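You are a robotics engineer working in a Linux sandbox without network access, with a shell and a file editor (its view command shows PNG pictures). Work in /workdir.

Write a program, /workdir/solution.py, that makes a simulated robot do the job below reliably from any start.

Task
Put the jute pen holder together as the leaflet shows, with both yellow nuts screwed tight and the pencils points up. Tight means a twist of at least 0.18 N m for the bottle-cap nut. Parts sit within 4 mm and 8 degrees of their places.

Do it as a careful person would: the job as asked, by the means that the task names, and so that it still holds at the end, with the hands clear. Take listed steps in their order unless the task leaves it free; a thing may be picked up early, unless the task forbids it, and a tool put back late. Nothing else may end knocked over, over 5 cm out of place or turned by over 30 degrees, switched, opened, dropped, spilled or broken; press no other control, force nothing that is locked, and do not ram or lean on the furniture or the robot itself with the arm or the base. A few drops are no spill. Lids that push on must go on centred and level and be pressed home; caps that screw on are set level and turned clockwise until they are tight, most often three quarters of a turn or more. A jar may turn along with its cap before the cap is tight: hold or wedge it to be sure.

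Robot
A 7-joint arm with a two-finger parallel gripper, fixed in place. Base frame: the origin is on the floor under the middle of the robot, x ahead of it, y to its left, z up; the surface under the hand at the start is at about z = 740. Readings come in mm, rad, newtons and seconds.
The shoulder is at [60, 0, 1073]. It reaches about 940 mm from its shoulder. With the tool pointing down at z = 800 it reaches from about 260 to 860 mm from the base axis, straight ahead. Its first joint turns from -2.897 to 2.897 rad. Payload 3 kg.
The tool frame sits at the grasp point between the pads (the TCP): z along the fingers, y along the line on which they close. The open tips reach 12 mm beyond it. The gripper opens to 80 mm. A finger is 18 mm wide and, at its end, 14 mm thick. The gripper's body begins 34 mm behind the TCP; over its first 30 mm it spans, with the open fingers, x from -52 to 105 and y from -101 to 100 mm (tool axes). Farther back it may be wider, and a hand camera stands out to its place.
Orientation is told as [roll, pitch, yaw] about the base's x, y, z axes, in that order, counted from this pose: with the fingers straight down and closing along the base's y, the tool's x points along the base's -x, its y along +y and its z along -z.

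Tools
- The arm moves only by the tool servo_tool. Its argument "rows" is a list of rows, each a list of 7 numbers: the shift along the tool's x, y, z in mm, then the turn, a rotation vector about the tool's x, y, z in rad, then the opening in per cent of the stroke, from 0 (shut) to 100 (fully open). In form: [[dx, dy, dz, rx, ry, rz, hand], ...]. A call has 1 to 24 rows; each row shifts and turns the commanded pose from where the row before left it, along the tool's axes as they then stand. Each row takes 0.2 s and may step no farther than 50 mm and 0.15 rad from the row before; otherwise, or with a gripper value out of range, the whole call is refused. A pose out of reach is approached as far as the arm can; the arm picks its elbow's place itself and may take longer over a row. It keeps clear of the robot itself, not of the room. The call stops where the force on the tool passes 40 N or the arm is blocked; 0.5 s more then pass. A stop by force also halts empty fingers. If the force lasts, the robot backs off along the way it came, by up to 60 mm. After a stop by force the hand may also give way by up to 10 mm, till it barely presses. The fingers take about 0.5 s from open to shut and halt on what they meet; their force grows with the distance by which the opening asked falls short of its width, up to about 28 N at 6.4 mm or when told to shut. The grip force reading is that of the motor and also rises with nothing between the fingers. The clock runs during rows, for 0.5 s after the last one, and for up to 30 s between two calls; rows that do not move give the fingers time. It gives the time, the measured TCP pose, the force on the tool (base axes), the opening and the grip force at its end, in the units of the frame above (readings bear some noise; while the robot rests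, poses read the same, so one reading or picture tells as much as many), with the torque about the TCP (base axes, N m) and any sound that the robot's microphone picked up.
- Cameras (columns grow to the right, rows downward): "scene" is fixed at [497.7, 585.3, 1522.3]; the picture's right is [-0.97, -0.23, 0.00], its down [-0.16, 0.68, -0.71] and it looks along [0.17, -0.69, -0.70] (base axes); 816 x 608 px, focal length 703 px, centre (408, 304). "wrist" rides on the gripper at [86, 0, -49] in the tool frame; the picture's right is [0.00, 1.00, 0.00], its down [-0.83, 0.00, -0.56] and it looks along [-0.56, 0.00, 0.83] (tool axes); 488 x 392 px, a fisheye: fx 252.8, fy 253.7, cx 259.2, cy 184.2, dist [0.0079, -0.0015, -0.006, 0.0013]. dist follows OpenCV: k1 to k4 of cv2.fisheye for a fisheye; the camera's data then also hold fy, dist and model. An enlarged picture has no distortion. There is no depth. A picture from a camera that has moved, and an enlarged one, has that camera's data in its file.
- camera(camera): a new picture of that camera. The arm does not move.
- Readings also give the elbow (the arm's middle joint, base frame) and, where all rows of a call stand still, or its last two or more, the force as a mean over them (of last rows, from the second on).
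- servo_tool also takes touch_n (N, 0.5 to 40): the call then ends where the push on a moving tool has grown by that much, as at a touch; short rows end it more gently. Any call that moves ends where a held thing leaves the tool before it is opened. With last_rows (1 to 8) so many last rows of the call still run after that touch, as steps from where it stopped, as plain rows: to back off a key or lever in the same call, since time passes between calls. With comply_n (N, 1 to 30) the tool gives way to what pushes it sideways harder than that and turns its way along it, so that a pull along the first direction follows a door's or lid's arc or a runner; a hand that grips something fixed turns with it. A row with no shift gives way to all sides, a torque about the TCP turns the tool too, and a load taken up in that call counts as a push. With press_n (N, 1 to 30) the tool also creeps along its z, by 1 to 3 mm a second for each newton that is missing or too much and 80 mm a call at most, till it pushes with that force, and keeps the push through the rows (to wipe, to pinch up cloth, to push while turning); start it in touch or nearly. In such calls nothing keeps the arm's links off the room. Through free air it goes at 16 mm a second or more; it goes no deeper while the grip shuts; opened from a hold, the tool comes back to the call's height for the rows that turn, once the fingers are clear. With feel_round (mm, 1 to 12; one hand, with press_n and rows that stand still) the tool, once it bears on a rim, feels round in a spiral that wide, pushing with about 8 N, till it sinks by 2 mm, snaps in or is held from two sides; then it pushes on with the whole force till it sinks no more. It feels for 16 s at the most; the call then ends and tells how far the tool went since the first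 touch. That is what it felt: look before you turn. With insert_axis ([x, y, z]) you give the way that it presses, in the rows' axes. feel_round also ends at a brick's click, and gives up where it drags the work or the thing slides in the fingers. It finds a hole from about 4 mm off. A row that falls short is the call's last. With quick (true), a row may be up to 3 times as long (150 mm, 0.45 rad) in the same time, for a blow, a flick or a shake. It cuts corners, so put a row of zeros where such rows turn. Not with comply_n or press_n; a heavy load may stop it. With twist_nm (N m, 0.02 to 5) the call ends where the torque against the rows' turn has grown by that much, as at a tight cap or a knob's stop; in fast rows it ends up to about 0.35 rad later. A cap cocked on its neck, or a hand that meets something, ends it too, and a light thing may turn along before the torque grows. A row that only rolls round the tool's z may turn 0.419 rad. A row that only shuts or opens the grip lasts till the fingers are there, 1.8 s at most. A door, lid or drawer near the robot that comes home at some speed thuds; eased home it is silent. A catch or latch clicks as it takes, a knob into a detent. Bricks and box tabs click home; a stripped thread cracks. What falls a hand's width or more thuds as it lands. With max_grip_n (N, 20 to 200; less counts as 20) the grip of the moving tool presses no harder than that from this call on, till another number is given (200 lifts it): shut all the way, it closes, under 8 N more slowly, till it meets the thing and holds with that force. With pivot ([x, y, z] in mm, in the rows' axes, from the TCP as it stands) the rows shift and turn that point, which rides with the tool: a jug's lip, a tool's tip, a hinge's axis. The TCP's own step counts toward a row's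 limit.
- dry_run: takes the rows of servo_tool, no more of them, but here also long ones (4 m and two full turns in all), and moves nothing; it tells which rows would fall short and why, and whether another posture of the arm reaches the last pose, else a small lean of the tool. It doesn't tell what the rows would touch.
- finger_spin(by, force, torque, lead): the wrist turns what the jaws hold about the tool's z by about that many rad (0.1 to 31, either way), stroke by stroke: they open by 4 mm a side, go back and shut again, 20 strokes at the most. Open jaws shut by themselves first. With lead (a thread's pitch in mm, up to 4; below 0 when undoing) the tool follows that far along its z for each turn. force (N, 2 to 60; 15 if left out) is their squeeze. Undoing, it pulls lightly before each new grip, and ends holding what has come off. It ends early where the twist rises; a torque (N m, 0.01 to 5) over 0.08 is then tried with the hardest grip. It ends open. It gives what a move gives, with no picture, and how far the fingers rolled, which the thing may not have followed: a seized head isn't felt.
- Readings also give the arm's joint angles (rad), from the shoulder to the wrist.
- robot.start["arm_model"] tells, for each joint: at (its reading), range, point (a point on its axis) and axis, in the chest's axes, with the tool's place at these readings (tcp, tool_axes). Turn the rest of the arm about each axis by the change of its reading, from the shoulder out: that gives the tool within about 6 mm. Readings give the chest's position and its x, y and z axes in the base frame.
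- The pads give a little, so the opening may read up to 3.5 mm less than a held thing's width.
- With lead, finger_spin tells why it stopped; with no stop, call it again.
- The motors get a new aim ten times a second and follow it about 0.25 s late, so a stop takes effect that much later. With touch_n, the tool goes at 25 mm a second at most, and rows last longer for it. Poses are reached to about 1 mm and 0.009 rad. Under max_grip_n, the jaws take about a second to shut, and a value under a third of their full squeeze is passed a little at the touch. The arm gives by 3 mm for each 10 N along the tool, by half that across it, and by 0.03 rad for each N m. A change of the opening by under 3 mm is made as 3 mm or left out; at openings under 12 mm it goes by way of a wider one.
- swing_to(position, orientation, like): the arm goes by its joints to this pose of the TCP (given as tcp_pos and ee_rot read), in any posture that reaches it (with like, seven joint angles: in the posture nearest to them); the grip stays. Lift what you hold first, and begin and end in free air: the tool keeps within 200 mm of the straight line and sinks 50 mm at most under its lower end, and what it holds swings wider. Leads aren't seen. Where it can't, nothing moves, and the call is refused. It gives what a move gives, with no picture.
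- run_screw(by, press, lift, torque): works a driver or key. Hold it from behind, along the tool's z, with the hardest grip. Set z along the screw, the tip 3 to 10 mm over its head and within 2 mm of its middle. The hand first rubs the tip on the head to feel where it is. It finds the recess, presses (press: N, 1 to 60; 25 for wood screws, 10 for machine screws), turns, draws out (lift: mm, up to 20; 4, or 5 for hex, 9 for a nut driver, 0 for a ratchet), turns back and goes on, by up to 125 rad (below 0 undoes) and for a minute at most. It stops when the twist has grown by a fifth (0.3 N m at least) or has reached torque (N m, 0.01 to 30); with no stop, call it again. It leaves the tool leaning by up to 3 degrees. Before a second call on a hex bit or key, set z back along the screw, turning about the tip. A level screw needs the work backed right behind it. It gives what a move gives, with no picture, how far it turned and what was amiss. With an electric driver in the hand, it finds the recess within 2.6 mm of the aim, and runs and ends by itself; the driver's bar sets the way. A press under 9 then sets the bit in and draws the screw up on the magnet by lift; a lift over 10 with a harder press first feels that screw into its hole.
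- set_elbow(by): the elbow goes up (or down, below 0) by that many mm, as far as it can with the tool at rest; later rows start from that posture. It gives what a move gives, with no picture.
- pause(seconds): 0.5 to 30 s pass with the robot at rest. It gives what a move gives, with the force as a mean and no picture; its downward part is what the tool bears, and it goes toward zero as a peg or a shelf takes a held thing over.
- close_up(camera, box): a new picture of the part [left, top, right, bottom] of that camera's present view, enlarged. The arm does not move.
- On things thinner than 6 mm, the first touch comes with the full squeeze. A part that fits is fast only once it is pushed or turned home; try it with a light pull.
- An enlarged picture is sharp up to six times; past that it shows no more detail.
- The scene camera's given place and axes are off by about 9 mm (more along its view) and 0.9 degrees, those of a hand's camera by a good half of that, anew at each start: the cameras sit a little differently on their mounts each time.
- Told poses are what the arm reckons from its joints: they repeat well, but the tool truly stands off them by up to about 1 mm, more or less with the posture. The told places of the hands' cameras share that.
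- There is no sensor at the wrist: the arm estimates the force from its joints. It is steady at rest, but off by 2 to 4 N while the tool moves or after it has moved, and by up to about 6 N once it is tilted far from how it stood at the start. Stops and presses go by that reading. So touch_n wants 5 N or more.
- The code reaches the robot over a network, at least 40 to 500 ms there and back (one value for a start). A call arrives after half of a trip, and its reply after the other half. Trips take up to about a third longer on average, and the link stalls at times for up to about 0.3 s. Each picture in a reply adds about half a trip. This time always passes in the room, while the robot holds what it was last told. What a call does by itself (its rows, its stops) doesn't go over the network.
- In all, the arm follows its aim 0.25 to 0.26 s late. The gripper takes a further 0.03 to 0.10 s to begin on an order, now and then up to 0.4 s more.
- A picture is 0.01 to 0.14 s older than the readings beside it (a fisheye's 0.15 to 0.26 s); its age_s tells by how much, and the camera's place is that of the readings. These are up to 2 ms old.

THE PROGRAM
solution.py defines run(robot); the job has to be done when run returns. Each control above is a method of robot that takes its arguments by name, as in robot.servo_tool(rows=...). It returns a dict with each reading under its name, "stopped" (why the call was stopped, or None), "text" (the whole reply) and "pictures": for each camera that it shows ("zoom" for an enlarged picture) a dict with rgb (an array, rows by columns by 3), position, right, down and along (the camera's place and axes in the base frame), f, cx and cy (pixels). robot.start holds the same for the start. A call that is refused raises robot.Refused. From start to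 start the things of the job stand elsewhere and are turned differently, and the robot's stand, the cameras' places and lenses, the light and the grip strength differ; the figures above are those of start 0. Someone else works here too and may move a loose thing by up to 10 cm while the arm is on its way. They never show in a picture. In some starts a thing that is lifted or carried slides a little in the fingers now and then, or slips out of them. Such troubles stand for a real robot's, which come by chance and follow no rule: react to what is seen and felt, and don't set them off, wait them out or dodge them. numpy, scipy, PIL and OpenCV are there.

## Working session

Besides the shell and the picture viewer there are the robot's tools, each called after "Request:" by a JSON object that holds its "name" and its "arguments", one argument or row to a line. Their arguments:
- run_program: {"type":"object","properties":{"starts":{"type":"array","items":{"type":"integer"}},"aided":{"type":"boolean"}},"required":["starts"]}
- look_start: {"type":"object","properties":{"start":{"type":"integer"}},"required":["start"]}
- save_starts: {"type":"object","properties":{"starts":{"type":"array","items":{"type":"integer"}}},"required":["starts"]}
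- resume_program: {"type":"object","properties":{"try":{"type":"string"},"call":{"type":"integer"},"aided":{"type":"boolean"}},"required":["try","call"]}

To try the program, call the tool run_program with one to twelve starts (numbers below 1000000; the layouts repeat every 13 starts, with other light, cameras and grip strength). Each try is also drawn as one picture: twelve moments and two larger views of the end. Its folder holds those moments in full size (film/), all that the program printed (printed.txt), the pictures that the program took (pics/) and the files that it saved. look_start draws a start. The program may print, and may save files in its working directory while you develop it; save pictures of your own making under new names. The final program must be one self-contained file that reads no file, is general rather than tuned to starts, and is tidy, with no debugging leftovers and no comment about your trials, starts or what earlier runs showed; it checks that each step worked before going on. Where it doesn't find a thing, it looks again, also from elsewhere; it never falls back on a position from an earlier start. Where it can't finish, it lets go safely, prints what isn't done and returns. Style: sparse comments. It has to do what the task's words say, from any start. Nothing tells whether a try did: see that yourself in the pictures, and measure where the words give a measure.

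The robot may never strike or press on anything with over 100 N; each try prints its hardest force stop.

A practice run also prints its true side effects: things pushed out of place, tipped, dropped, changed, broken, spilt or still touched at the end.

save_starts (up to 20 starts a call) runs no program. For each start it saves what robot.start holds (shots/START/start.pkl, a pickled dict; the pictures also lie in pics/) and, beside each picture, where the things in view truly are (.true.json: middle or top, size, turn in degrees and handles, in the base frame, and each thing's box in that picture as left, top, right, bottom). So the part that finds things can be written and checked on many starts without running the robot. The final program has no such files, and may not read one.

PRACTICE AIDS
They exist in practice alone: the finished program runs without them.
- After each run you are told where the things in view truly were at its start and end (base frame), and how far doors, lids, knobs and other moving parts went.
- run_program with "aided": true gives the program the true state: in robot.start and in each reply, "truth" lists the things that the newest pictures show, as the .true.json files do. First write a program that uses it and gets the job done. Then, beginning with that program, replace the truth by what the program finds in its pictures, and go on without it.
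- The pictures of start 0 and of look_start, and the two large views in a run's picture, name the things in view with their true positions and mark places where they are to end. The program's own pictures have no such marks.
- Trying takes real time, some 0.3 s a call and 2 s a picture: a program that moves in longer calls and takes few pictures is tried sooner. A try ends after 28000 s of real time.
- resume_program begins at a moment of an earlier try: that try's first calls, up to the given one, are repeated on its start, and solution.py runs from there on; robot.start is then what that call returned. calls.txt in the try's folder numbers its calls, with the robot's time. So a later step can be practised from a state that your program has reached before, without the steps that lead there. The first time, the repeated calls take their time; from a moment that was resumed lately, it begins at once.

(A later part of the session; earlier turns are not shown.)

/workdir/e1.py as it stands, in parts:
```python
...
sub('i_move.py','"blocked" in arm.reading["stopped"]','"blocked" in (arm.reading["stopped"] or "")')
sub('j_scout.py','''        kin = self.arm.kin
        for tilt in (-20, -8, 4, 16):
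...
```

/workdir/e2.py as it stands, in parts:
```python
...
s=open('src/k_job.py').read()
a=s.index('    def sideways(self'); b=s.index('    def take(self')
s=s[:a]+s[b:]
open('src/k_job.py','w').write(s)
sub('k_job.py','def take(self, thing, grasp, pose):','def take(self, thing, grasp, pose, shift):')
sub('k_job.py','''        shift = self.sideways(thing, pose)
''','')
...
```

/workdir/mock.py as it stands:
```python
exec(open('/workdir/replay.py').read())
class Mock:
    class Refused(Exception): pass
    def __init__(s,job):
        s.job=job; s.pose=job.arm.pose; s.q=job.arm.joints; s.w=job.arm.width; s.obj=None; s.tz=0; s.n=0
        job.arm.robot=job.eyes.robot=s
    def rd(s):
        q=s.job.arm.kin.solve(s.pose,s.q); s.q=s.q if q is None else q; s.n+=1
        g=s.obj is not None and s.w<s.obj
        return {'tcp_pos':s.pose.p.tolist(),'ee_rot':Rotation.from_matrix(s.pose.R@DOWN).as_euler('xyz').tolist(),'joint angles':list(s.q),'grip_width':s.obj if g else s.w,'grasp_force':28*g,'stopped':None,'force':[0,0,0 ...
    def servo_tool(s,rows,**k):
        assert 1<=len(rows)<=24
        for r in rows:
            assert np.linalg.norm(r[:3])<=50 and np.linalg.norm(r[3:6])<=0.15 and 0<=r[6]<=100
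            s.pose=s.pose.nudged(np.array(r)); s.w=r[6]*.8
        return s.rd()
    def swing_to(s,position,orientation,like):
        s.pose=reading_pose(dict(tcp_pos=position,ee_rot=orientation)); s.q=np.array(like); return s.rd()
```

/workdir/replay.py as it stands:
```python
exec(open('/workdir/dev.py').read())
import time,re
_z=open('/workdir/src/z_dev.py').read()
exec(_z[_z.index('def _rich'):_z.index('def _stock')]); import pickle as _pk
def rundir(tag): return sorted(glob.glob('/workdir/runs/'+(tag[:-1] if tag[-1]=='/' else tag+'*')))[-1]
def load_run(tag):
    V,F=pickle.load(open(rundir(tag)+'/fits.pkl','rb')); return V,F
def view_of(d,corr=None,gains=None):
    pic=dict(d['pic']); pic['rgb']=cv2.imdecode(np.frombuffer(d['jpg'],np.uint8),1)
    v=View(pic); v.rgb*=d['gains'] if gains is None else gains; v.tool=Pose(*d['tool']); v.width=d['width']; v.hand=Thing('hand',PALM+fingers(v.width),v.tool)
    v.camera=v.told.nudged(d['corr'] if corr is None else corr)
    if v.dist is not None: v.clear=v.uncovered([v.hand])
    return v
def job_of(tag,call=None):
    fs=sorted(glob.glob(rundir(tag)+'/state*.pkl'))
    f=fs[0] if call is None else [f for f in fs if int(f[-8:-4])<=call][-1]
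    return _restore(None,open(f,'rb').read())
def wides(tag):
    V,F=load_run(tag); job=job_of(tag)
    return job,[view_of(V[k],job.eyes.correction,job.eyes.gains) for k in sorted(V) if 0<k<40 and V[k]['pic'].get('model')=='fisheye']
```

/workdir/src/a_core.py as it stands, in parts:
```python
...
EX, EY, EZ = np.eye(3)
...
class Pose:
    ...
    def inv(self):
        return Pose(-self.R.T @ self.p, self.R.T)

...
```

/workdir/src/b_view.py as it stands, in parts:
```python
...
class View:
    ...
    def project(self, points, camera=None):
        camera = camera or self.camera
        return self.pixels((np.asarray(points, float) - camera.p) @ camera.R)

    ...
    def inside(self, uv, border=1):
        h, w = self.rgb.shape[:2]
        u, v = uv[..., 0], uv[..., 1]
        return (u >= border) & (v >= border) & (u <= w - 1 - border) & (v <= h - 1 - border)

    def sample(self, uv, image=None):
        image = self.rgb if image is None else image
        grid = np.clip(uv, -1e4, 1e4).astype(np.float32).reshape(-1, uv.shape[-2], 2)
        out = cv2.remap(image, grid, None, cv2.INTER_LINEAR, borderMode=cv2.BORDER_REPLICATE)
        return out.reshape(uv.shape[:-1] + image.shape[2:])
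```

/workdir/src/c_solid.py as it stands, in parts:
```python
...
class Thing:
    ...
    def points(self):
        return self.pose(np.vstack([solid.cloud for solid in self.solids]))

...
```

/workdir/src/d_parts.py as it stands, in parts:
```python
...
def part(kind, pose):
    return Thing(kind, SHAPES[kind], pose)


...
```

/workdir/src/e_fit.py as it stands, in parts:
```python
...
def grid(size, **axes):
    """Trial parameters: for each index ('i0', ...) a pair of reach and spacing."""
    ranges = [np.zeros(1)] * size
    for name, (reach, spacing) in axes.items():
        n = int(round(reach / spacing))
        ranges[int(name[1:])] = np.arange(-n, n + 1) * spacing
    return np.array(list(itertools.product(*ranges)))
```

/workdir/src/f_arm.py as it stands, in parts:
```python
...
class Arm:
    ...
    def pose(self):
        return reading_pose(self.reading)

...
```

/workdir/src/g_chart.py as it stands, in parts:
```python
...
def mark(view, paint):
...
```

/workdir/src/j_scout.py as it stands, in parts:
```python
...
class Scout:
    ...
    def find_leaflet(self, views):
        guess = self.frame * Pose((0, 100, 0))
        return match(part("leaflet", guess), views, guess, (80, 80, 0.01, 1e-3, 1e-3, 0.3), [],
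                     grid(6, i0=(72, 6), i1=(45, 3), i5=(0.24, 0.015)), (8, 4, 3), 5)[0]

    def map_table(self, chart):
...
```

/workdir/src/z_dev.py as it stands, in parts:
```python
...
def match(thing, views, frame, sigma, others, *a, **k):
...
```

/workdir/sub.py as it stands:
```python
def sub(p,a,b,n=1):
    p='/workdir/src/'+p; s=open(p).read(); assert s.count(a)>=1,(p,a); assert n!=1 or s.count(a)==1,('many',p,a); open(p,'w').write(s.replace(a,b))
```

View /workdir/v/a.png

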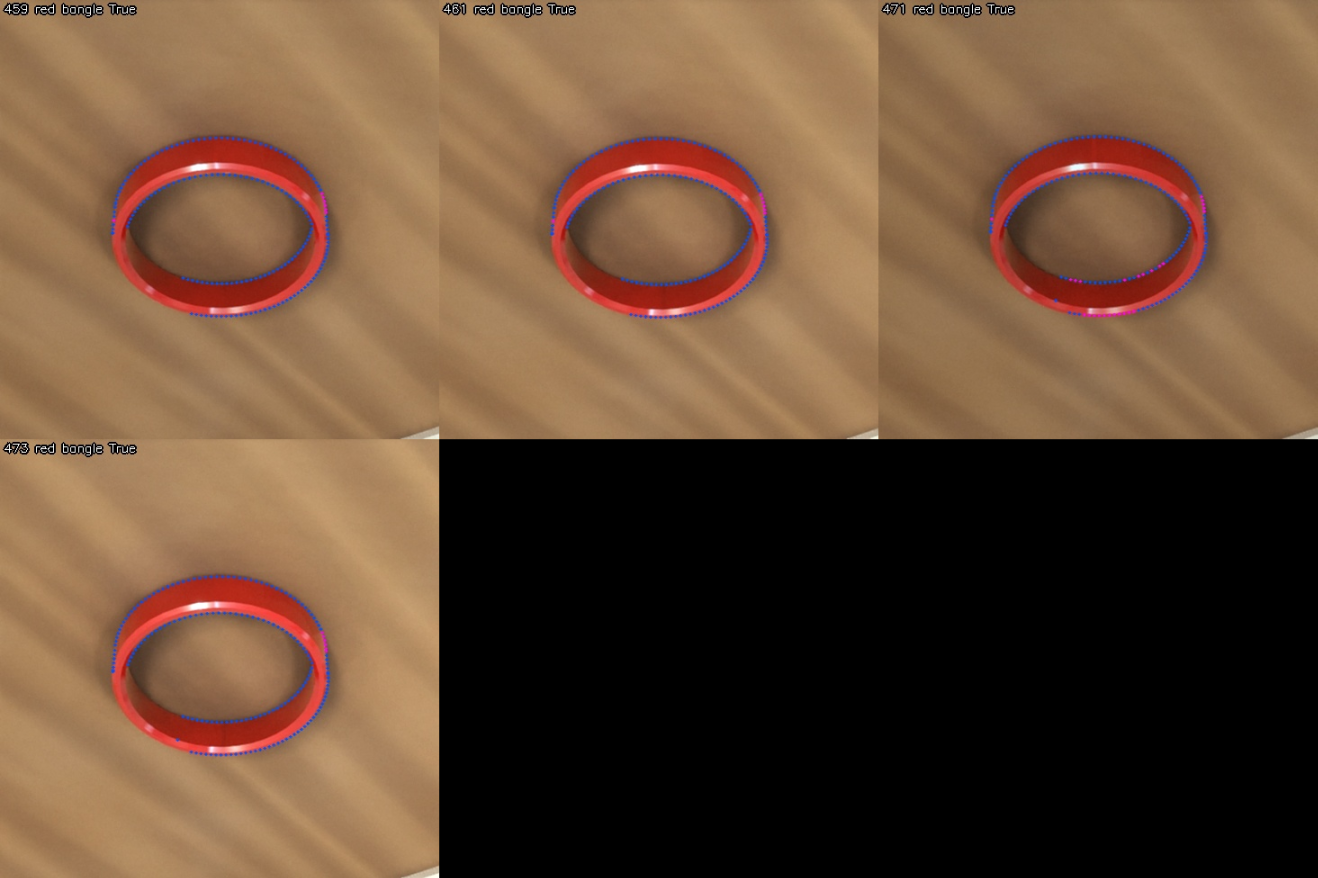

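```bash
cd /workdir && cat > t_top.py <<'EOF'
exec(open('/workdir/mock.py').read())
def top(job,c=None,k=1.0,extra=()):
    w=job.world; c=w.middle if c is None else c
    im=np.full((1000,1000,3),255,np.uint8)
    def dots(P,col):
        for p in P: cv2.circle(im,(int(500+k*(p[0]-c[0])),int(500-k*(p[1]-c[1]))),1,col,-1)
    dots(w.bare,(200,255,200)); dots(w.clutter,(200,200,200))
    for t in w.walls+w.fixed: dots(t.points(),(0,0,0))
    for t in [w.base]+w.fitted: dots(t.points()[::3],(255,0,0))
    for t in w.loose: dots(t.points()[::3],(0,0,255))
    dots([job.arm.kin.shoulder],(0,128,0))
    for P,col in extra: dots(P,col)
    cv2.imwrite('/workdir/v/a.png',im)
if __name__=='__main__' and len(sys.argv)>2:
    job=job_of(sys.argv[1]+'/',int(sys.argv[2])); top(job,k=.8)
    F=job.scout.frame.inv()
    for t in job.world.fixed: print(t.kind,(F*t.pose).p,np.degrees((F*t.pose).yaw))
    print([s.pose.p for s in job.world.walls[0].solids])
EOF
export OMP_NUM_THREADS=1; python t_top.py 024_start71 461; grep stock runs/024_start*/log.txt | cut -c1-120; python - <<'EOF'
exec(open('/workdir/mock.py').read())
for r in sorted(glob.glob('/workdir/runs/02[34]_*')):
    job=job_of(r.split('/')[-1]+'/'); F=job.scout.frame.inv(); t=job.world.fixed[1]
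    print(r[-11:],int(r.split('start')[1])%13,(F*t.pose).p.round(),np.degrees((F*t.pose).yaw).round(1),[ (s.pose.p+s.half).round()[:2] for s in job.world.walls[0].solids])
EOF
```

```text
cradle [0. 0. 0.] 1.7579791303286282e-16
leaflet [60.387 84.478  0.   ] -9.041155759980807
pencil rack [218.628 -24.632   0.   ] -5.390172779528291e-15
divider rack [-203.691  -15.694    0.   ] -5.390172779528291e-15
[array([-420., -250.,  350.]), array([-365., -714.,  310.])]
runs/024_start65/log.txt:[  28   30.1] stock table 740.0 clutter 4380 wall -416.0 corr [ 2.95  5.61  0.09 -0.08 -0.28 -2
runs/024_start65/log.txt:[  53   67.2] stock table 740.68 clutter 3402 wall -420.0 corr [ 1.92  5.59 -0.72 -3.59  8.61 -
runs/024_start66/log.txt:[  28   32.6] stock table 740.0 clutter 2339 wall -416.0 corr [ 6.7   0.53 -0.36 -0.28 -2.07 -1
runs/024_start66/log.txt:[  53   69.2] stock table 739.37 clutter 1684 wall -416.0 corr [ 5.29  0.3  -0.09 -0.09  6.18 -
runs/024_start67/log.txt:[  28   33.2] stock table 740.0 clutter 1849 wall -416.0 corr [ 0.31 -3.85  5.46  0.35 -2.56 -0
runs/024_start67/log.txt:[  53   74.5] stock table 740.02 clutter 1460 wall -416.0 corr [ 0.51 -4.13  5.64 -3.14 -4.01  
runs/024_start68/log.txt:[  24   28.4] stock table 740.0 clutter 1955 wall -416.0 corr [ 4.03  3.45 10.15  0.07  2.55 -0
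runs/024_start68/log.txt:[  49   67.3] stock table 740.09 clutter 1592 wall -416.0 corr [ 4.66  2.88 10.03 -5.47 -2.98  
runs/024_start69/log.txt:[  24   26.3] stock table 740.0 clutter 3846 wall -416.0 corr [ 0.64  3.97  2.15 -0.01 -0.51 -2
runs/024_start69/log.txt:[  49   62.5] stock table 740.42 clutter 3446 wall -420.0 corr [-0.01  4.74  1.08  0.92  2.05 -
runs/024_start70/log.txt:[  28   32.3] stock table 740.0 clutter 4557 wall -416.0 corr [ 2.47 -1.12 -4.2   0.1  -0.49  0
runs/024_start70/log.txt:[  53   72.6] stock table 739.26 clutter 3555 wall -416.0 corr [ 2.63 -0.47 -4.48  6.99 -1.88  
runs/024_start71/log.txt:[  26   31.7] stock table 740.0 clutter 2931 wall -416.0 corr [ 1.8  -1.63 -1.5  -0.04 -2.19 -2
runs/024_start71/log.txt:[  51   74.2] stock table 740.26 clutter 2516 wall -420.0 corr [ 0.91 -2.48 -1.03 -9.79  3.35 -
runs/024_start72/log.txt:[  28   28.4] stock table 740.0 clutter 1840 wall -416.0 corr [ -0.26   1.74 -11.46  -0.26   2.
runs/024_start72/log.txt:[  53   65.3] stock table 740.35 clutter 1520 wall -420.0 corr [ -0.63   1.08 -11.36  -8.84   6
runs/024_start73/log.txt:[  22   27.0] stock table 740.0 clutter 2251 wall -420.0 corr [ 0.57  1.39  0.24  0.54 -1.47  3
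runs/024_start73/log.txt:[  47   68.4] stock table 739.87 clutter 1484 wall -420.0 corr [ 1.22  1.99  0.09  7.93 -7.92  
runs/024_start74/log.txt:[  24   33.1] stock table 740.0 clutter 2810 wall -416.0 corr [ 0.93 -0.88  9.06  0.5  -0.43 -0
runs/024_start74/log.txt:[  49   76.7] stock table 739.7 clutter 2195 wall -416.0 corr [  2.53  -0.86   9.18  -1.39 -10.
runs/024_start75/log.txt:[  24   27.4] stock table 740.0 clutter 3236 wall -416.0 corr [ 4.08 -1.35  1.19  0.26  0.27 -4
runs/024_start75/log.txt:[  49   66.8] stock table 740.25 clutter 2733 wall -416.0 corr [ 5.13 -1.75  1.26 -4.01 -7.74 -
runs/024_start76/log.txt:[  26   32.4] stock table 740.0 clutter 1930 wall -416.0 corr [3.9  3.47 8.4  0.08 1.95 0.27]
runs/024_start76/log.txt:[  51   74.4] stock table 740.32 clutter 1473 wall -416.0 corr [  4.14   2.54   8.94 -11.84  -0
023_start52 0 [-71. 120.   0.] 8.3 [array([-396.,  500.]), array([-326., -428.])]
023_start53 1 [-20.  94.   0.] 5.7 [array([-396.,  500.]), array([-326., -428.])]
023_start54 2 [-54.  85.   0.] 5.8 [array([-396.,  500.]), array([-326., -428.])]
023_start55 3 [-69.  92.   0.] -2.4 [array([-396.,  500.]), array([-326., -428.])]
023_start56 4 [-20.  96.   0.] 6.7 [array([-396.,  500.]), array([-326., -428.])]
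023_start57 5 [-15.  92.   0.] -8.7 [array([-396.,  500.]), array([-326., -428.])]
023_start58 6 [-36. 100.   0.] -8.9 [array([-396.,  500.]), array([-326., -428.])]
023_start59 7 [ -7. 102.   0.] -11.0 [array([-400.,  500.]), array([-330., -428.])]
023_start60 8 [ 39. 122.  -0.] -4.7 [array([-396.,  500.]), array([-326., -428.])]
023_start62 10 [-53.  94.   0.] 1.6 [array([-396.,  500.]), array([-326., -428.])]
023_start63 11 [-85. 113.   0.] -5.1 [array([-400.,  500.]), array([-330., -436.])]
023_start64 12 [-18. 113.   0.] -0.0 [array([-396.,  500.]), array([-326., -432.])]
024_start65 0 [-70. 119.   0.] 8.5 [array([-400.,  500.]), array([-330., -428.])]
024_start66 1 [-20.  95.   0.] 5.4 [array([-396.,  500.]), array([-326., -428.])]
024_start67 2 [-53.  85.   0.] 5.7 [array([-396.,  500.]), array([-326., -428.])]
024_start68 3 [-68.  90.   0.] -2.4 [array([-396.,  500.]), array([-326., -428.])]
024_start69 4 [-20.  96.   0.] 6.8 [array([-400.,  500.]), array([-330., -432.])]
024_start70 5 [-15.  92.   0.] -8.5 [array([-396.,  500.]), array([-326., -428.])]
024_start71 6 [60. 84.  0.] -9.0 [array([-400.,  500.]), array([-330., -428.])]
024_start72 7 [ -8. 102.   0.] -11.3 [array([-400.,  500.]), array([-330., -428.])]
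024_start73 8 [ 37. 122.   0.] -4.8 [array([-400.,  500.]), array([-330., -428.])]
024_start74 9 [67. 90. -0.] -9.7 [array([-396.,  500.]), array([-326., -428.])]
024_start75 10 [-53.  95.   0.] 1.6 [array([-396.,  500.]), array([-326., -428.])]
024_start76 11 [-85. 112.   0.] -5.0 [array([-396.,  500.]), array([-326., -428.])]
```

View /workdir/v/a.png

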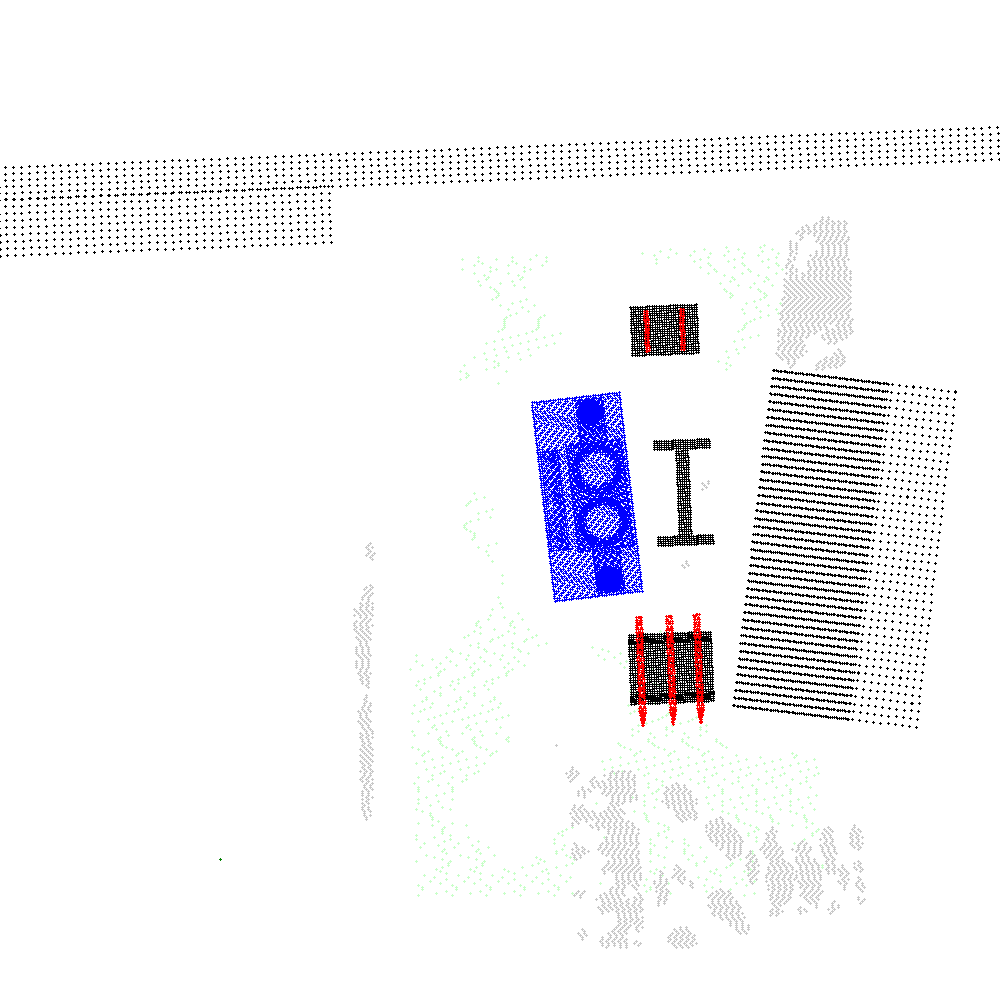

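```bash
cd /workdir && cat > t_leaf.py <<'EOF'
exec(open('/workdir/mock.py').read())
for r in sys.argv[1:]:
    job,views=wides(r+'/'); F=job.scout.frame.inv(); t=job.world.fixed[1]
    out=[]
    T=time.process_time()
    for s in range(-150,151,30):
        g=t.pose*Pose(EX*s)
        th,sh=match(part('leaflet',g),views,g,(20,10,.01,1e-3,1e-3,.05),[],grid(6,i0=(18,3),i1=(6,3)),(4,3),5)
        out.append(f'{(F*th.pose).p[0]:.0f}:{sh:.2f}')
    # area
    ar=[]
    P=np.array([(x,0,z) for x in np.arange(-400,401,4) for z in np.linspace(-140,60,21)])
    W=t.pose(t.solids[0].pose(P)); L=[];S=[]
    for v in views:
        uv=v.project(W)[None]; L.append(v.sample(uv,mark(v,'paper'))[0]); S.append((v.sample(uv,v.clear.astype(np.float32))*v.inside(uv))[0])
    L=np.array(L).reshape(len(views),-1,21); S=np.array(S).reshape(L.shape); prof=(L*S).sum((0,2))/(S.sum((0,2))+1)
    print(r,int(r.split('start')[1])%13,(F*t.pose).p[0].round(),' '.join(out),round(time.process_time()-T,1)); print('   ',''.join(str(int(x*10)) for x in prof))
EOF
export OMP_NUM_THREADS=1; python t_leaf.py $(cd runs; ls -d 024_* 023_*)
```

```text
023_start52 0 -71.0 -224:0.49 -177:0.50 -174:0.52 -137:0.58 -107:0.56 -71:0.76 -53:0.54 -8:0.49 -0:0.47 36:0.38 87:0.40 1.0
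    999999999999999999999999999888888877776555444447998888777787777788998888899999998887766787789998999999999887665556776788888999977787666766666777888878999743333332223333333333333333333333333333333333322
023_start53 1 -20.0 -176:0.38 -124:0.51 -123:0.51 -96:0.54 -57:0.53 -20:0.74 -9:0.47 43:0.40 74:0.38 88:0.35 139:0.34 1.0
    999999999999887666555555444332222111112222222216998888777777777788998888899999999887666787789998999999999887765556777788888999987777766666666677778888999732211111111122222222222222222222222222222222222
023_start54 2 -54.0 -209:0.35 -162:0.42 -162:0.42 -122:0.51 -68:0.52 -54:0.67 -37:0.50 8:0.38 37:0.35 53:0.32 105:0.33 1.1
    999999999999999999999888877766655544444443333347998888877888777788998889999999999887766787889998999999999888765556777788889999987777666655556777778889999632211122222222222222222222222222222222222222221
023_start55 3 -69.0 -225:0.35 -172:0.41 -172:0.41 -145:0.41 -94:0.45 -69:0.66 -51:0.42 -6:0.35 24:0.33 44:0.30 89:0.29 1.0
    999999999999999999999999998888776666555444444347998888777777766778888889999999988776555677789988999999998877655556666778788999887777666665656777777778999622111111111111100000000000000000000000000000000
023_start56 4 -20.0 -174:0.43 -127:0.50 -127:0.49 -82:0.55 -33:0.66 -20:0.82 -4:0.60 44:0.56 73:0.52 83:0.48 138:0.41 0.9
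    999999999999887766655554433322211111111111111136997777777787666789988888899999999987776787788998899999999888766566776678888999987877766666666677788888999722111111111111111222222223333333333333333333333
023_start57 5 -15.0 -169:0.39 -118:0.46 -118:0.46 -81:0.50 -40:0.48 -15:0.67 3:0.48 56:0.40 56:0.40 92:0.31 143:0.35 1.0
    999999999998887777666666555555555443333223332348999998888888777888999898999999999987766788889999999999999888765567777889889999987777777766667888888889999743322111111100000000000000000000000000000010000
023_start58 6 -36.0 -188:0.41 -159:0.41 -106:0.57 -106:0.57 -64:0.40 -44:0.38 -12:0.34 5:0.31 52:0.32 70:0.30 100:0.24 1.0
    999999999999999988887777666667998888777777777788898888899999998887666777778998999999999877665556776778888999977777666665666777788888999954333332222111111100000000000000000000000000000000000000000000000
023_start59 7 -7.0 -160:0.36 -115:0.43 -109:0.45 -73:0.42 -31:0.41 -7:0.70 34:0.43 35:0.43 84:0.36 104:0.33 149:0.29 1.0
    888887777766665555444333322222222222111110111125865665445555555667777777888788887775555666678888889999888777654456655677788999766666555655556777778778999533322211100000000000000000000000000000000000000
023_start60 8 39.0 -117:0.35 -67:0.48 -66:0.48 -15:0.58 3:0.58 38:0.76 56:0.59 101:0.45 130:0.45 146:0.41 197:0.37 0.9
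    666555443322222222222222222222233322222222222228875665444555555678877788899898887765555666678888899999887777554456666787778999767666666655556666777778998311110000000001111111111111111111111111122211211
023_start62 10 -53.0 -207:0.15 -156:0.24 -153:0.22 -131:0.24 -71:0.33 -53:0.35 -11:0.41 18:0.45 18:0.45 68:0.45 116:0.50 1.0
    999999999999999999999887766554433322222211111111112111222223222222222221111111111111111112379999998888888778789998889999999999987767888899999999999998887655577777888889999988887777666667788888899997222
023_start63 11 -85.0 -240:0.33 -189:0.37 -189:0.37 -162:0.35 -121:0.38 -85:0.60 -67:0.39 -26:0.38 9:0.35 27:0.33 73:0.30 1.0
    888888888888888888888888888877666665444433333336876776555565556666777777888888876665444565667877788888887666544446665677777899876666656655656677777778999633322221111110000000000000000000000000000000000
023_start64 12 -18.0 -173:0.33 -122:0.35 -121:0.37 -85:0.37 -43:0.36 -18:0.59 -0:0.37 45:0.33 73:0.32 89:0.31 141:0.29 1.0
    999999999999988888777666555544433222221122222337999988877788777788998888899999999888766788889998999999999888765557777788878999998888777777666778888889999843222111111111111111111111111111100000000000000
024_start65 0 -70.0 -222:0.43 -177:0.50 -174:0.51 -137:0.57 -96:0.60 -70:0.75 -37:0.54 -12:0.46 21:0.41 40:0.38 86:0.36 1.0
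    999999999999999999999998887666666666666666655559999888878887777888998889999999998887666787789998999999999887655567777788888999887877666666666777888779999522222222122222222222333333333333333333333333333
024_start66 1 -20.0 -176:0.30 -128:0.36 -128:0.37 -74:0.45 -28:0.52 -20:0.61 -8:0.47 41:0.35 73:0.33 91:0.30 138:0.29 1.0
    999999999999887776655444333332222222111112122358999888888898877889999899999999999998777888999999999999999888766567777889889999988888777766667777888889999732110001111111222222222222222222222222222222222
024_start67 2 -53.0 -210:0.28 -162:0.34 -158:0.36 -120:0.40 -89:0.42 -53:0.58 -43:0.39 17:0.34 40:0.33 53:0.31 105:0.29 1.0
    999999999999999999999988777766655554444444333337998888777787777788988888899999998887666787889999999999999887765556777788889999987777766766666777788888999632222221111111111111111111111111111111111111111
024_start68 3 -68.0 -224:0.40 -176:0.43 -173:0.47 -124:0.48 -93:0.50 -68:0.66 -50:0.46 -5:0.42 24:0.37 40:0.35 91:0.33 1.0
    999999999999999999999999998888777776665555443338998888877787767788998899999999998887666787789998999999998887655556766788788899876676656655555666778777888633332221111000000000000000000000000000000000000
024_start69 4 -20.0 -176:0.30 -128:0.35 -128:0.35 -95:0.37 -47:0.43 -20:0.57 -1:0.41 40:0.40 74:0.37 90:0.33 137:0.31 1.1
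    999999999999888777666555443332222221111122222346988777666777666788888889999999998876666777789998999999998887655556666788888999877777666655566777788778999511111111111111112222222222333333333333333333333
024_start70 5 -15.0 -169:0.41 -122:0.49 -119:0.49 -90:0.51 -27:0.55 -15:0.72 3:0.52 55:0.44 58:0.45 92:0.38 143:0.36 1.0
    999999999987767666666555554444455544444443333459999999888888878889999899999999999998766788899999999999999888765567777889889999987787777767777778888889999733322211111111111111000000000000000000000001111
024_start71 6 60.0 -105:0.60 -66:0.42 -44:0.40 -14:0.37 49:0.31 51:0.31 71:0.28 105:0.25 153:0.26 173:0.24 190:0.20 1.1
    665669987877666676667788888889999999987776655677789988999999898777654556666678788999877777656666656777778778999422222222221111110000000000000000000000000000000000000000000000000000000000000001111100111
024_start72 7 -8.0 -156:0.35 -110:0.39 -110:0.39 -73:0.41 -31:0.44 -8:0.60 9:0.44 54:0.39 87:0.35 99:0.32 149:0.34 1.0
    999999988776655444333332222221222222222222233447998787776777777778888888999999998887666677778998999999998887655456776778888999987777666666666777888778999733322111000000000000000000000000000000000000000
024_start73 8 37.0 -117:0.40 -68:0.52 -68:0.52 -17:0.63 12:0.62 37:0.78 46:0.65 98:0.53 131:0.46 143:0.43 196:0.39 1.0
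    555433333222222222222222333333333333333333222227998777666777667789998899999999999987656787889999999999999887765567777789889999987787766766667777888879999720000000000111111111111111111111111111122112111
024_start74 9 67.0 -101:0.45 -68:0.31 -30:0.27 5:0.24 55:0.24 55:0.24 90:0.16 132:0.13 157:0.16 176:0.11 198:0.09 1.0
    666799988887777777777788998899999999998876667877899999999999998887655567777888889999877777666666667777787789999433222221111111111111111111111100000000000000000000000000000100001011000011111100000000000
024_start75 10 -53.0 -186:0.15 -154:0.22 -154:0.22 -130:0.24 -70:0.32 -53:0.35 -30:0.37 18:0.41 18:0.41 56:0.42 121:0.52 1.1
    999999999999999999999887766554433322222111111111111111111122222222111211111111111112222223369988888778887777789988888899999998887766887889988999999998777654466766788889999877777667666667777788889998222
024_start76 11 -85.0 -242:0.35 -196:0.41 -195:0.41 -152:0.41 -95:0.48 -85:0.63 -69:0.47 -22:0.36 7:0.33 23:0.31 75:0.26 1.0
    999999999999999999999999999988877766666555544469988888777887777788888889999999998886666777889999999999998887655566766788889999888877666655556777778888999633322211111111111111111111110000000000000000000
```

```bash
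cd /workdir && cat > e4.py <<'EOF'
from sub import sub
sub('j_scout.py','''        guess = self.frame * Pose((0, 100, 0))
        return match(part("leaflet", guess), views, guess, (80, 80, 0.01, 1e-3, 1e-3, 0.3), [],
                     grid(6, i0=(72, 6), i1=(45, 3), i5=(0.24, 0.015)), (8, 4, 3), 5)[0]
''','''        trials = grid(6, i0=(24, 6), i1=(45, 3), i5=(0.24, 0.015))
        fits = [match(part("leaflet", guess), views, guess, (80, 80, 0.01, 1e-3, 1e-3, 0.3), [], trials, (8, 4, 3), 5)
                for guess in (self.frame * Pose((u, 100, 0)) for u in range(-175, 176, 35))]
        return max(fits, key=lambda pair: pair[1])[0]
''')
EOF
python e4.py; export OMP_NUM_THREADS=1; python - <<'EOF'
exec(open('/workdir/mock.py').read())
for r in sorted(glob.glob('/workdir/runs/02[34]_*'),key=lambda r:int(r.split('start')[1])%13):
    job,views=wides(r.split('/')[-1]+'/'); F=job.scout.frame.inv(); T=time.process_time(); t=job.scout.find_leaflet(views)
    print(r[-11:],int(r.split('start')[1])%13,(F*t.pose).p.round(),np.degrees((F*t.pose).yaw).round(1),round(time.process_time()-T,1))
EOF
for r in 73 67 69; do python an.py 024_start$r | grep -A8 "FORCED drop nut" | cut -c1-900 | head -8;  done
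```

```text
023_start52 0 [-71. 120.   0.] 8.3 2.4
024_start65 0 [-70. 119.   0.] 8.5 2.3
023_start53 1 [-20.  94.   0.] 5.7 2.3
024_start66 1 [-20.  95.   0.] 5.4 2.4
024_start67 2 [-53.  85.   0.] 5.7 2.4
023_start54 2 [-54.  85.   0.] 5.8 2.4
023_start55 3 [-69.  92.   0.] -2.4 2.2
024_start68 3 [-68.  90.   0.] -2.4 2.3
023_start56 4 [-20.  96.   0.] 6.7 2.3
024_start69 4 [-20.  96.   0.] 6.8 2.5
023_start57 5 [-15.  92.   0.] -8.7 2.4
024_start70 5 [-15.  92.   0.] -8.5 2.3
023_start58 6 [-106.  111.    0.] -8.9 2.4
024_start71 6 [-105.  111.    0.] -9.1 2.4
024_start72 7 [ -8. 102.   0.] -11.3 2.3
023_start59 7 [ -7. 102.   0.] -11.0 2.4
023_start60 8 [ 38. 122.   0.] -4.7 2.2
024_start73 8 [ 37. 122.   0.] -4.8 2.1
024_start74 9 [-101.  117.   -0.] -9.1 2.2
023_start62 10 [123.  99.   0.] 1.6 2.2
024_start75 10 [123.  99.   0.] 1.6 2.5
023_start63 11 [-85. 113.   0.] -5.1 2.3
024_start76 11 [-85. 112.   0.] -5.0 2.2
023_start64 12 [-18. 113.   0.] -0.0 2.2
 361 nut            c0.0+0.7 t-0 rm11.6 sl 142: 100 |put c0.1 rm3.2 l0: <FORCED drop nut from 105> <!!! SETBACK the nut slipped out>
 378 nut            <SEARCH nut [553.32 110.56 851.69]> <!!! SETBACK the nut is not to be found>
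 406 nut            <SEARCH nut [553.32 110.56 851.69]> 20 <CONFIRM False nut [729.5  19.7 754.8] tilt 90 TRUTH [([404.0, 349.0, 747.0], -31.0, 0)]> 18 <CONFIRM False nut [741.1 -43.5 747. ] tilt 0 TRUTH [([404.0, 349.0, 747.0], -31.0, 0)]> 0 <CONFIRM False nut [737.2 -11.7 747. ] tilt 0 TRUTH [([404.0, 349.0, 747.0], -31.0, 0)]> 20 <CONFIRM False nut [741.  -67.4 754.8] tilt 90 TRUTH [([404.0, 349.0, 747.0], -31.0, 0)]> 92 <CONFIRM True nut [404.3 349.7 745.8] tilt 4 TRUTH [([404.0, 349.0, 747.0], -31.0, 0)]> False
 472 nut            c0.1+0.0 t-10 rm6.2 sl 216: 100 |put c0.1 rm3.8 l0: 94 b90 91 b57 87 > low59.5 96 True
 497 TIGHTEN        87 . . . . . . . - <stopped: stopped in row 3: the torque grew by the amount asked; the co> T <stopped: stopped in row 3: the torque grew by the amount asked; the co> T b62 85 <tight after 1080>
 551 nut            c0.1+0.0 t-10 rm12.0 sl 223: 0 <SEARCH nut [404.26 349.69 745.82]> 0 <CONFIRM False nut [733.8 -39.9 754.8] tilt 90 TRUTH [([609.0, 81.0, 804.0], -92.0, 0)]> 0 <CONFIRM False nut [738.6 -65.3 754.8] tilt 90 TRUTH [([609.0, 81.0, 804.0], -92.0, 0)]> <!!! SETBACK the nut is not to be found>
 597 nut            <SEARCH nut [404.26 349.69 745.82]> 15 <CONFIRM False nut [739.  -63.6 754.8] tilt 90 TRUTH [([609.0, 81.0, 804.0], -92.0, 0)]> 3 <CONFIRM False nut [735.9 -40.4 754.8] tilt 90 TRUTH [([609.0, 81.0, 804.0], -92.0, 0)]> 36 <CONFIRM False nut [728.2   2.1 754.8] tilt 90 TRUTH [([609.0, 81.0, 804.0], -92.0, 0)]> 1 <CONFIRM False nut [741.5 -19.6 754.8] tilt 90 TRUTH [([609.0, 81.0, 804.0], -92.0, 0)]> <!!! SETBACK the nut is not to be found>
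 653 nut            <SEARCH nut [404.26 349.69 745.82]> 17 <CONFIRM False nut [734.9 -28.8 754.8] tilt 90 TRUTH [([609.0, 81.0, 804.0], -92.0, 0)]> 10 <CONFIRM False nut [738.8 -64.7 754.8] tilt 90 TRUTH [([609.0, 81.0, 804.0], -92.0, 0)]> 18 <CONFIRM False nut [649.2  71.9 754.8] tilt 90 TRUTH [([609.0, 81.0, 804.0], -92.0, 0)]> 10 <CONFIRM False nut [732.1  20.2 754.8] tilt 90 TRUTH [([609.0, 81.0, 804.0], -92.0, 0)]> <!!! SETBACK the nut is not to be found>
 444 nut            STOPOVER c3.9+2.6 t54 rm2.5 sl 198: 99 99 |put c14.7 rm5.9 l4: <FORCED drop nut from 94> <!!! SETBACK the nut slipped out>
 461 nut            <SEARCH nut [344.27 321.16 830.45]> 98 <CONFIRM True nut [433.5 357.4 746.1] tilt 0 TRUTH [([608.0, 182.0, 804.0], -67.0, 0)]> False
 476 nut            c0.1+0.0 t-10 rm12.0 sl 242: 100 |put c0.4 rm7.2 l0: 94 b91 98 b99 84 > low59.3 93 True
 501 TIGHTEN        96 . . . . . . . . - <stopped: stopped in row 10: the torque grew by the amount asked; the c> T <stopped: stopped in row 3: the torque grew by the amount asked; the co> T b93 91 <tight after 1080>
 560 red bangle     c0.1+0.1 t-10 rm12.0 sl 190: 92 |put c5.6 rm4.3 l36: 90 b95 88 t95 70 > low92.9 47 True
 587 green bangle   c0.4+0.0 t-20 rm12.0 sl 112: 93 |put c0.4 rm3.6 l0: 87 b78 78 s92 72 > low57.1 42 True
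 614 green bangle   c0.1+0.3 t-10 rm12.0 sl 88: 94 <FORCED drop green bangle from 42> <!!! SETBACK the green bangle slipped out>
 628 green bangle   <SEARCH green bangle [403.92  96.32 788.03]> 87 <CONFIRM True green bangle [404.6  96.3 745.7] tilt 0 TRUTH [([623.0, 253.0, 803.0], 148.0, 0), ([404.0, 96.0, 746.0], 97.0, 0)]> False
 222 nut            c0.0+0.0 t-0 rm12.0 sl 216: 100 |put c0.1 rm3.2 l0: <FORCED drop nut from 104> <!!! SETBACK the nut slipped out>
 238 nut            <SEARCH nut [484.54 477.92 852.17]> 0 <CONFIRM False nut [688.9 501.6 755.4] tilt 90 TRUTH [([185.0, 744.0, 747.0], -125.0, 0)]> 0 <CONFIRM False nut [712.1 479.2 747.6] tilt 0 TRUTH [([185.0, 744.0, 747.0], -125.0, 0)]> <!!! SETBACK the nut is not to be found>
 280 nut            <SEARCH nut [484.54 477.92 852.17]> 16 <CONFIRM False nut [718.8 470.6 747.6] tilt 0 TRUTH [([185.0, 744.0, 747.0], -125.0, 0)]> 18 <CONFIRM False nut [688.8 501.9 755.4] tilt 90 TRUTH [([185.0, 744.0, 747.0], -125.0, 0)]> 2 <CONFIRM False nut [738.6 439.6 755.4] tilt 90 TRUTH [([185.0, 744.0, 747.0], -125.0, 0)]> 72 <CONFIRM True nut [514.9 435.5 766.3] tilt 1 TRUTH [([185.0, 744.0, 747.0], -125.0, 0)]> False
 328 nut            c0.0+0.0 t-0 rm4.0 sl 165: 89
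 332 nut            c0.3+0.3 t18 rm12.0 sl 70: 98 |put c0.1 rm7.0 l0: 66 b88(e1.7) 56 b47 44(e1.8) > low60.7 92 True
 358 TIGHTEN        74 . . . . . . . - - <stopped: stopped in row 3: the torque grew by the amount asked; the co> T <stopped: stopped in row 2: the torque grew by the amount asked; the co> T b80 88 <tight after 1080>
 415 nut            STOPOVER c3.9+0.4 t54 rm4.3 sl 139: 99 100 |put c14.9 rm6.0 l4: 79 low19.4
 437 nut            c1.6+0.9 t40 rm5.8 sl 165: 67
```

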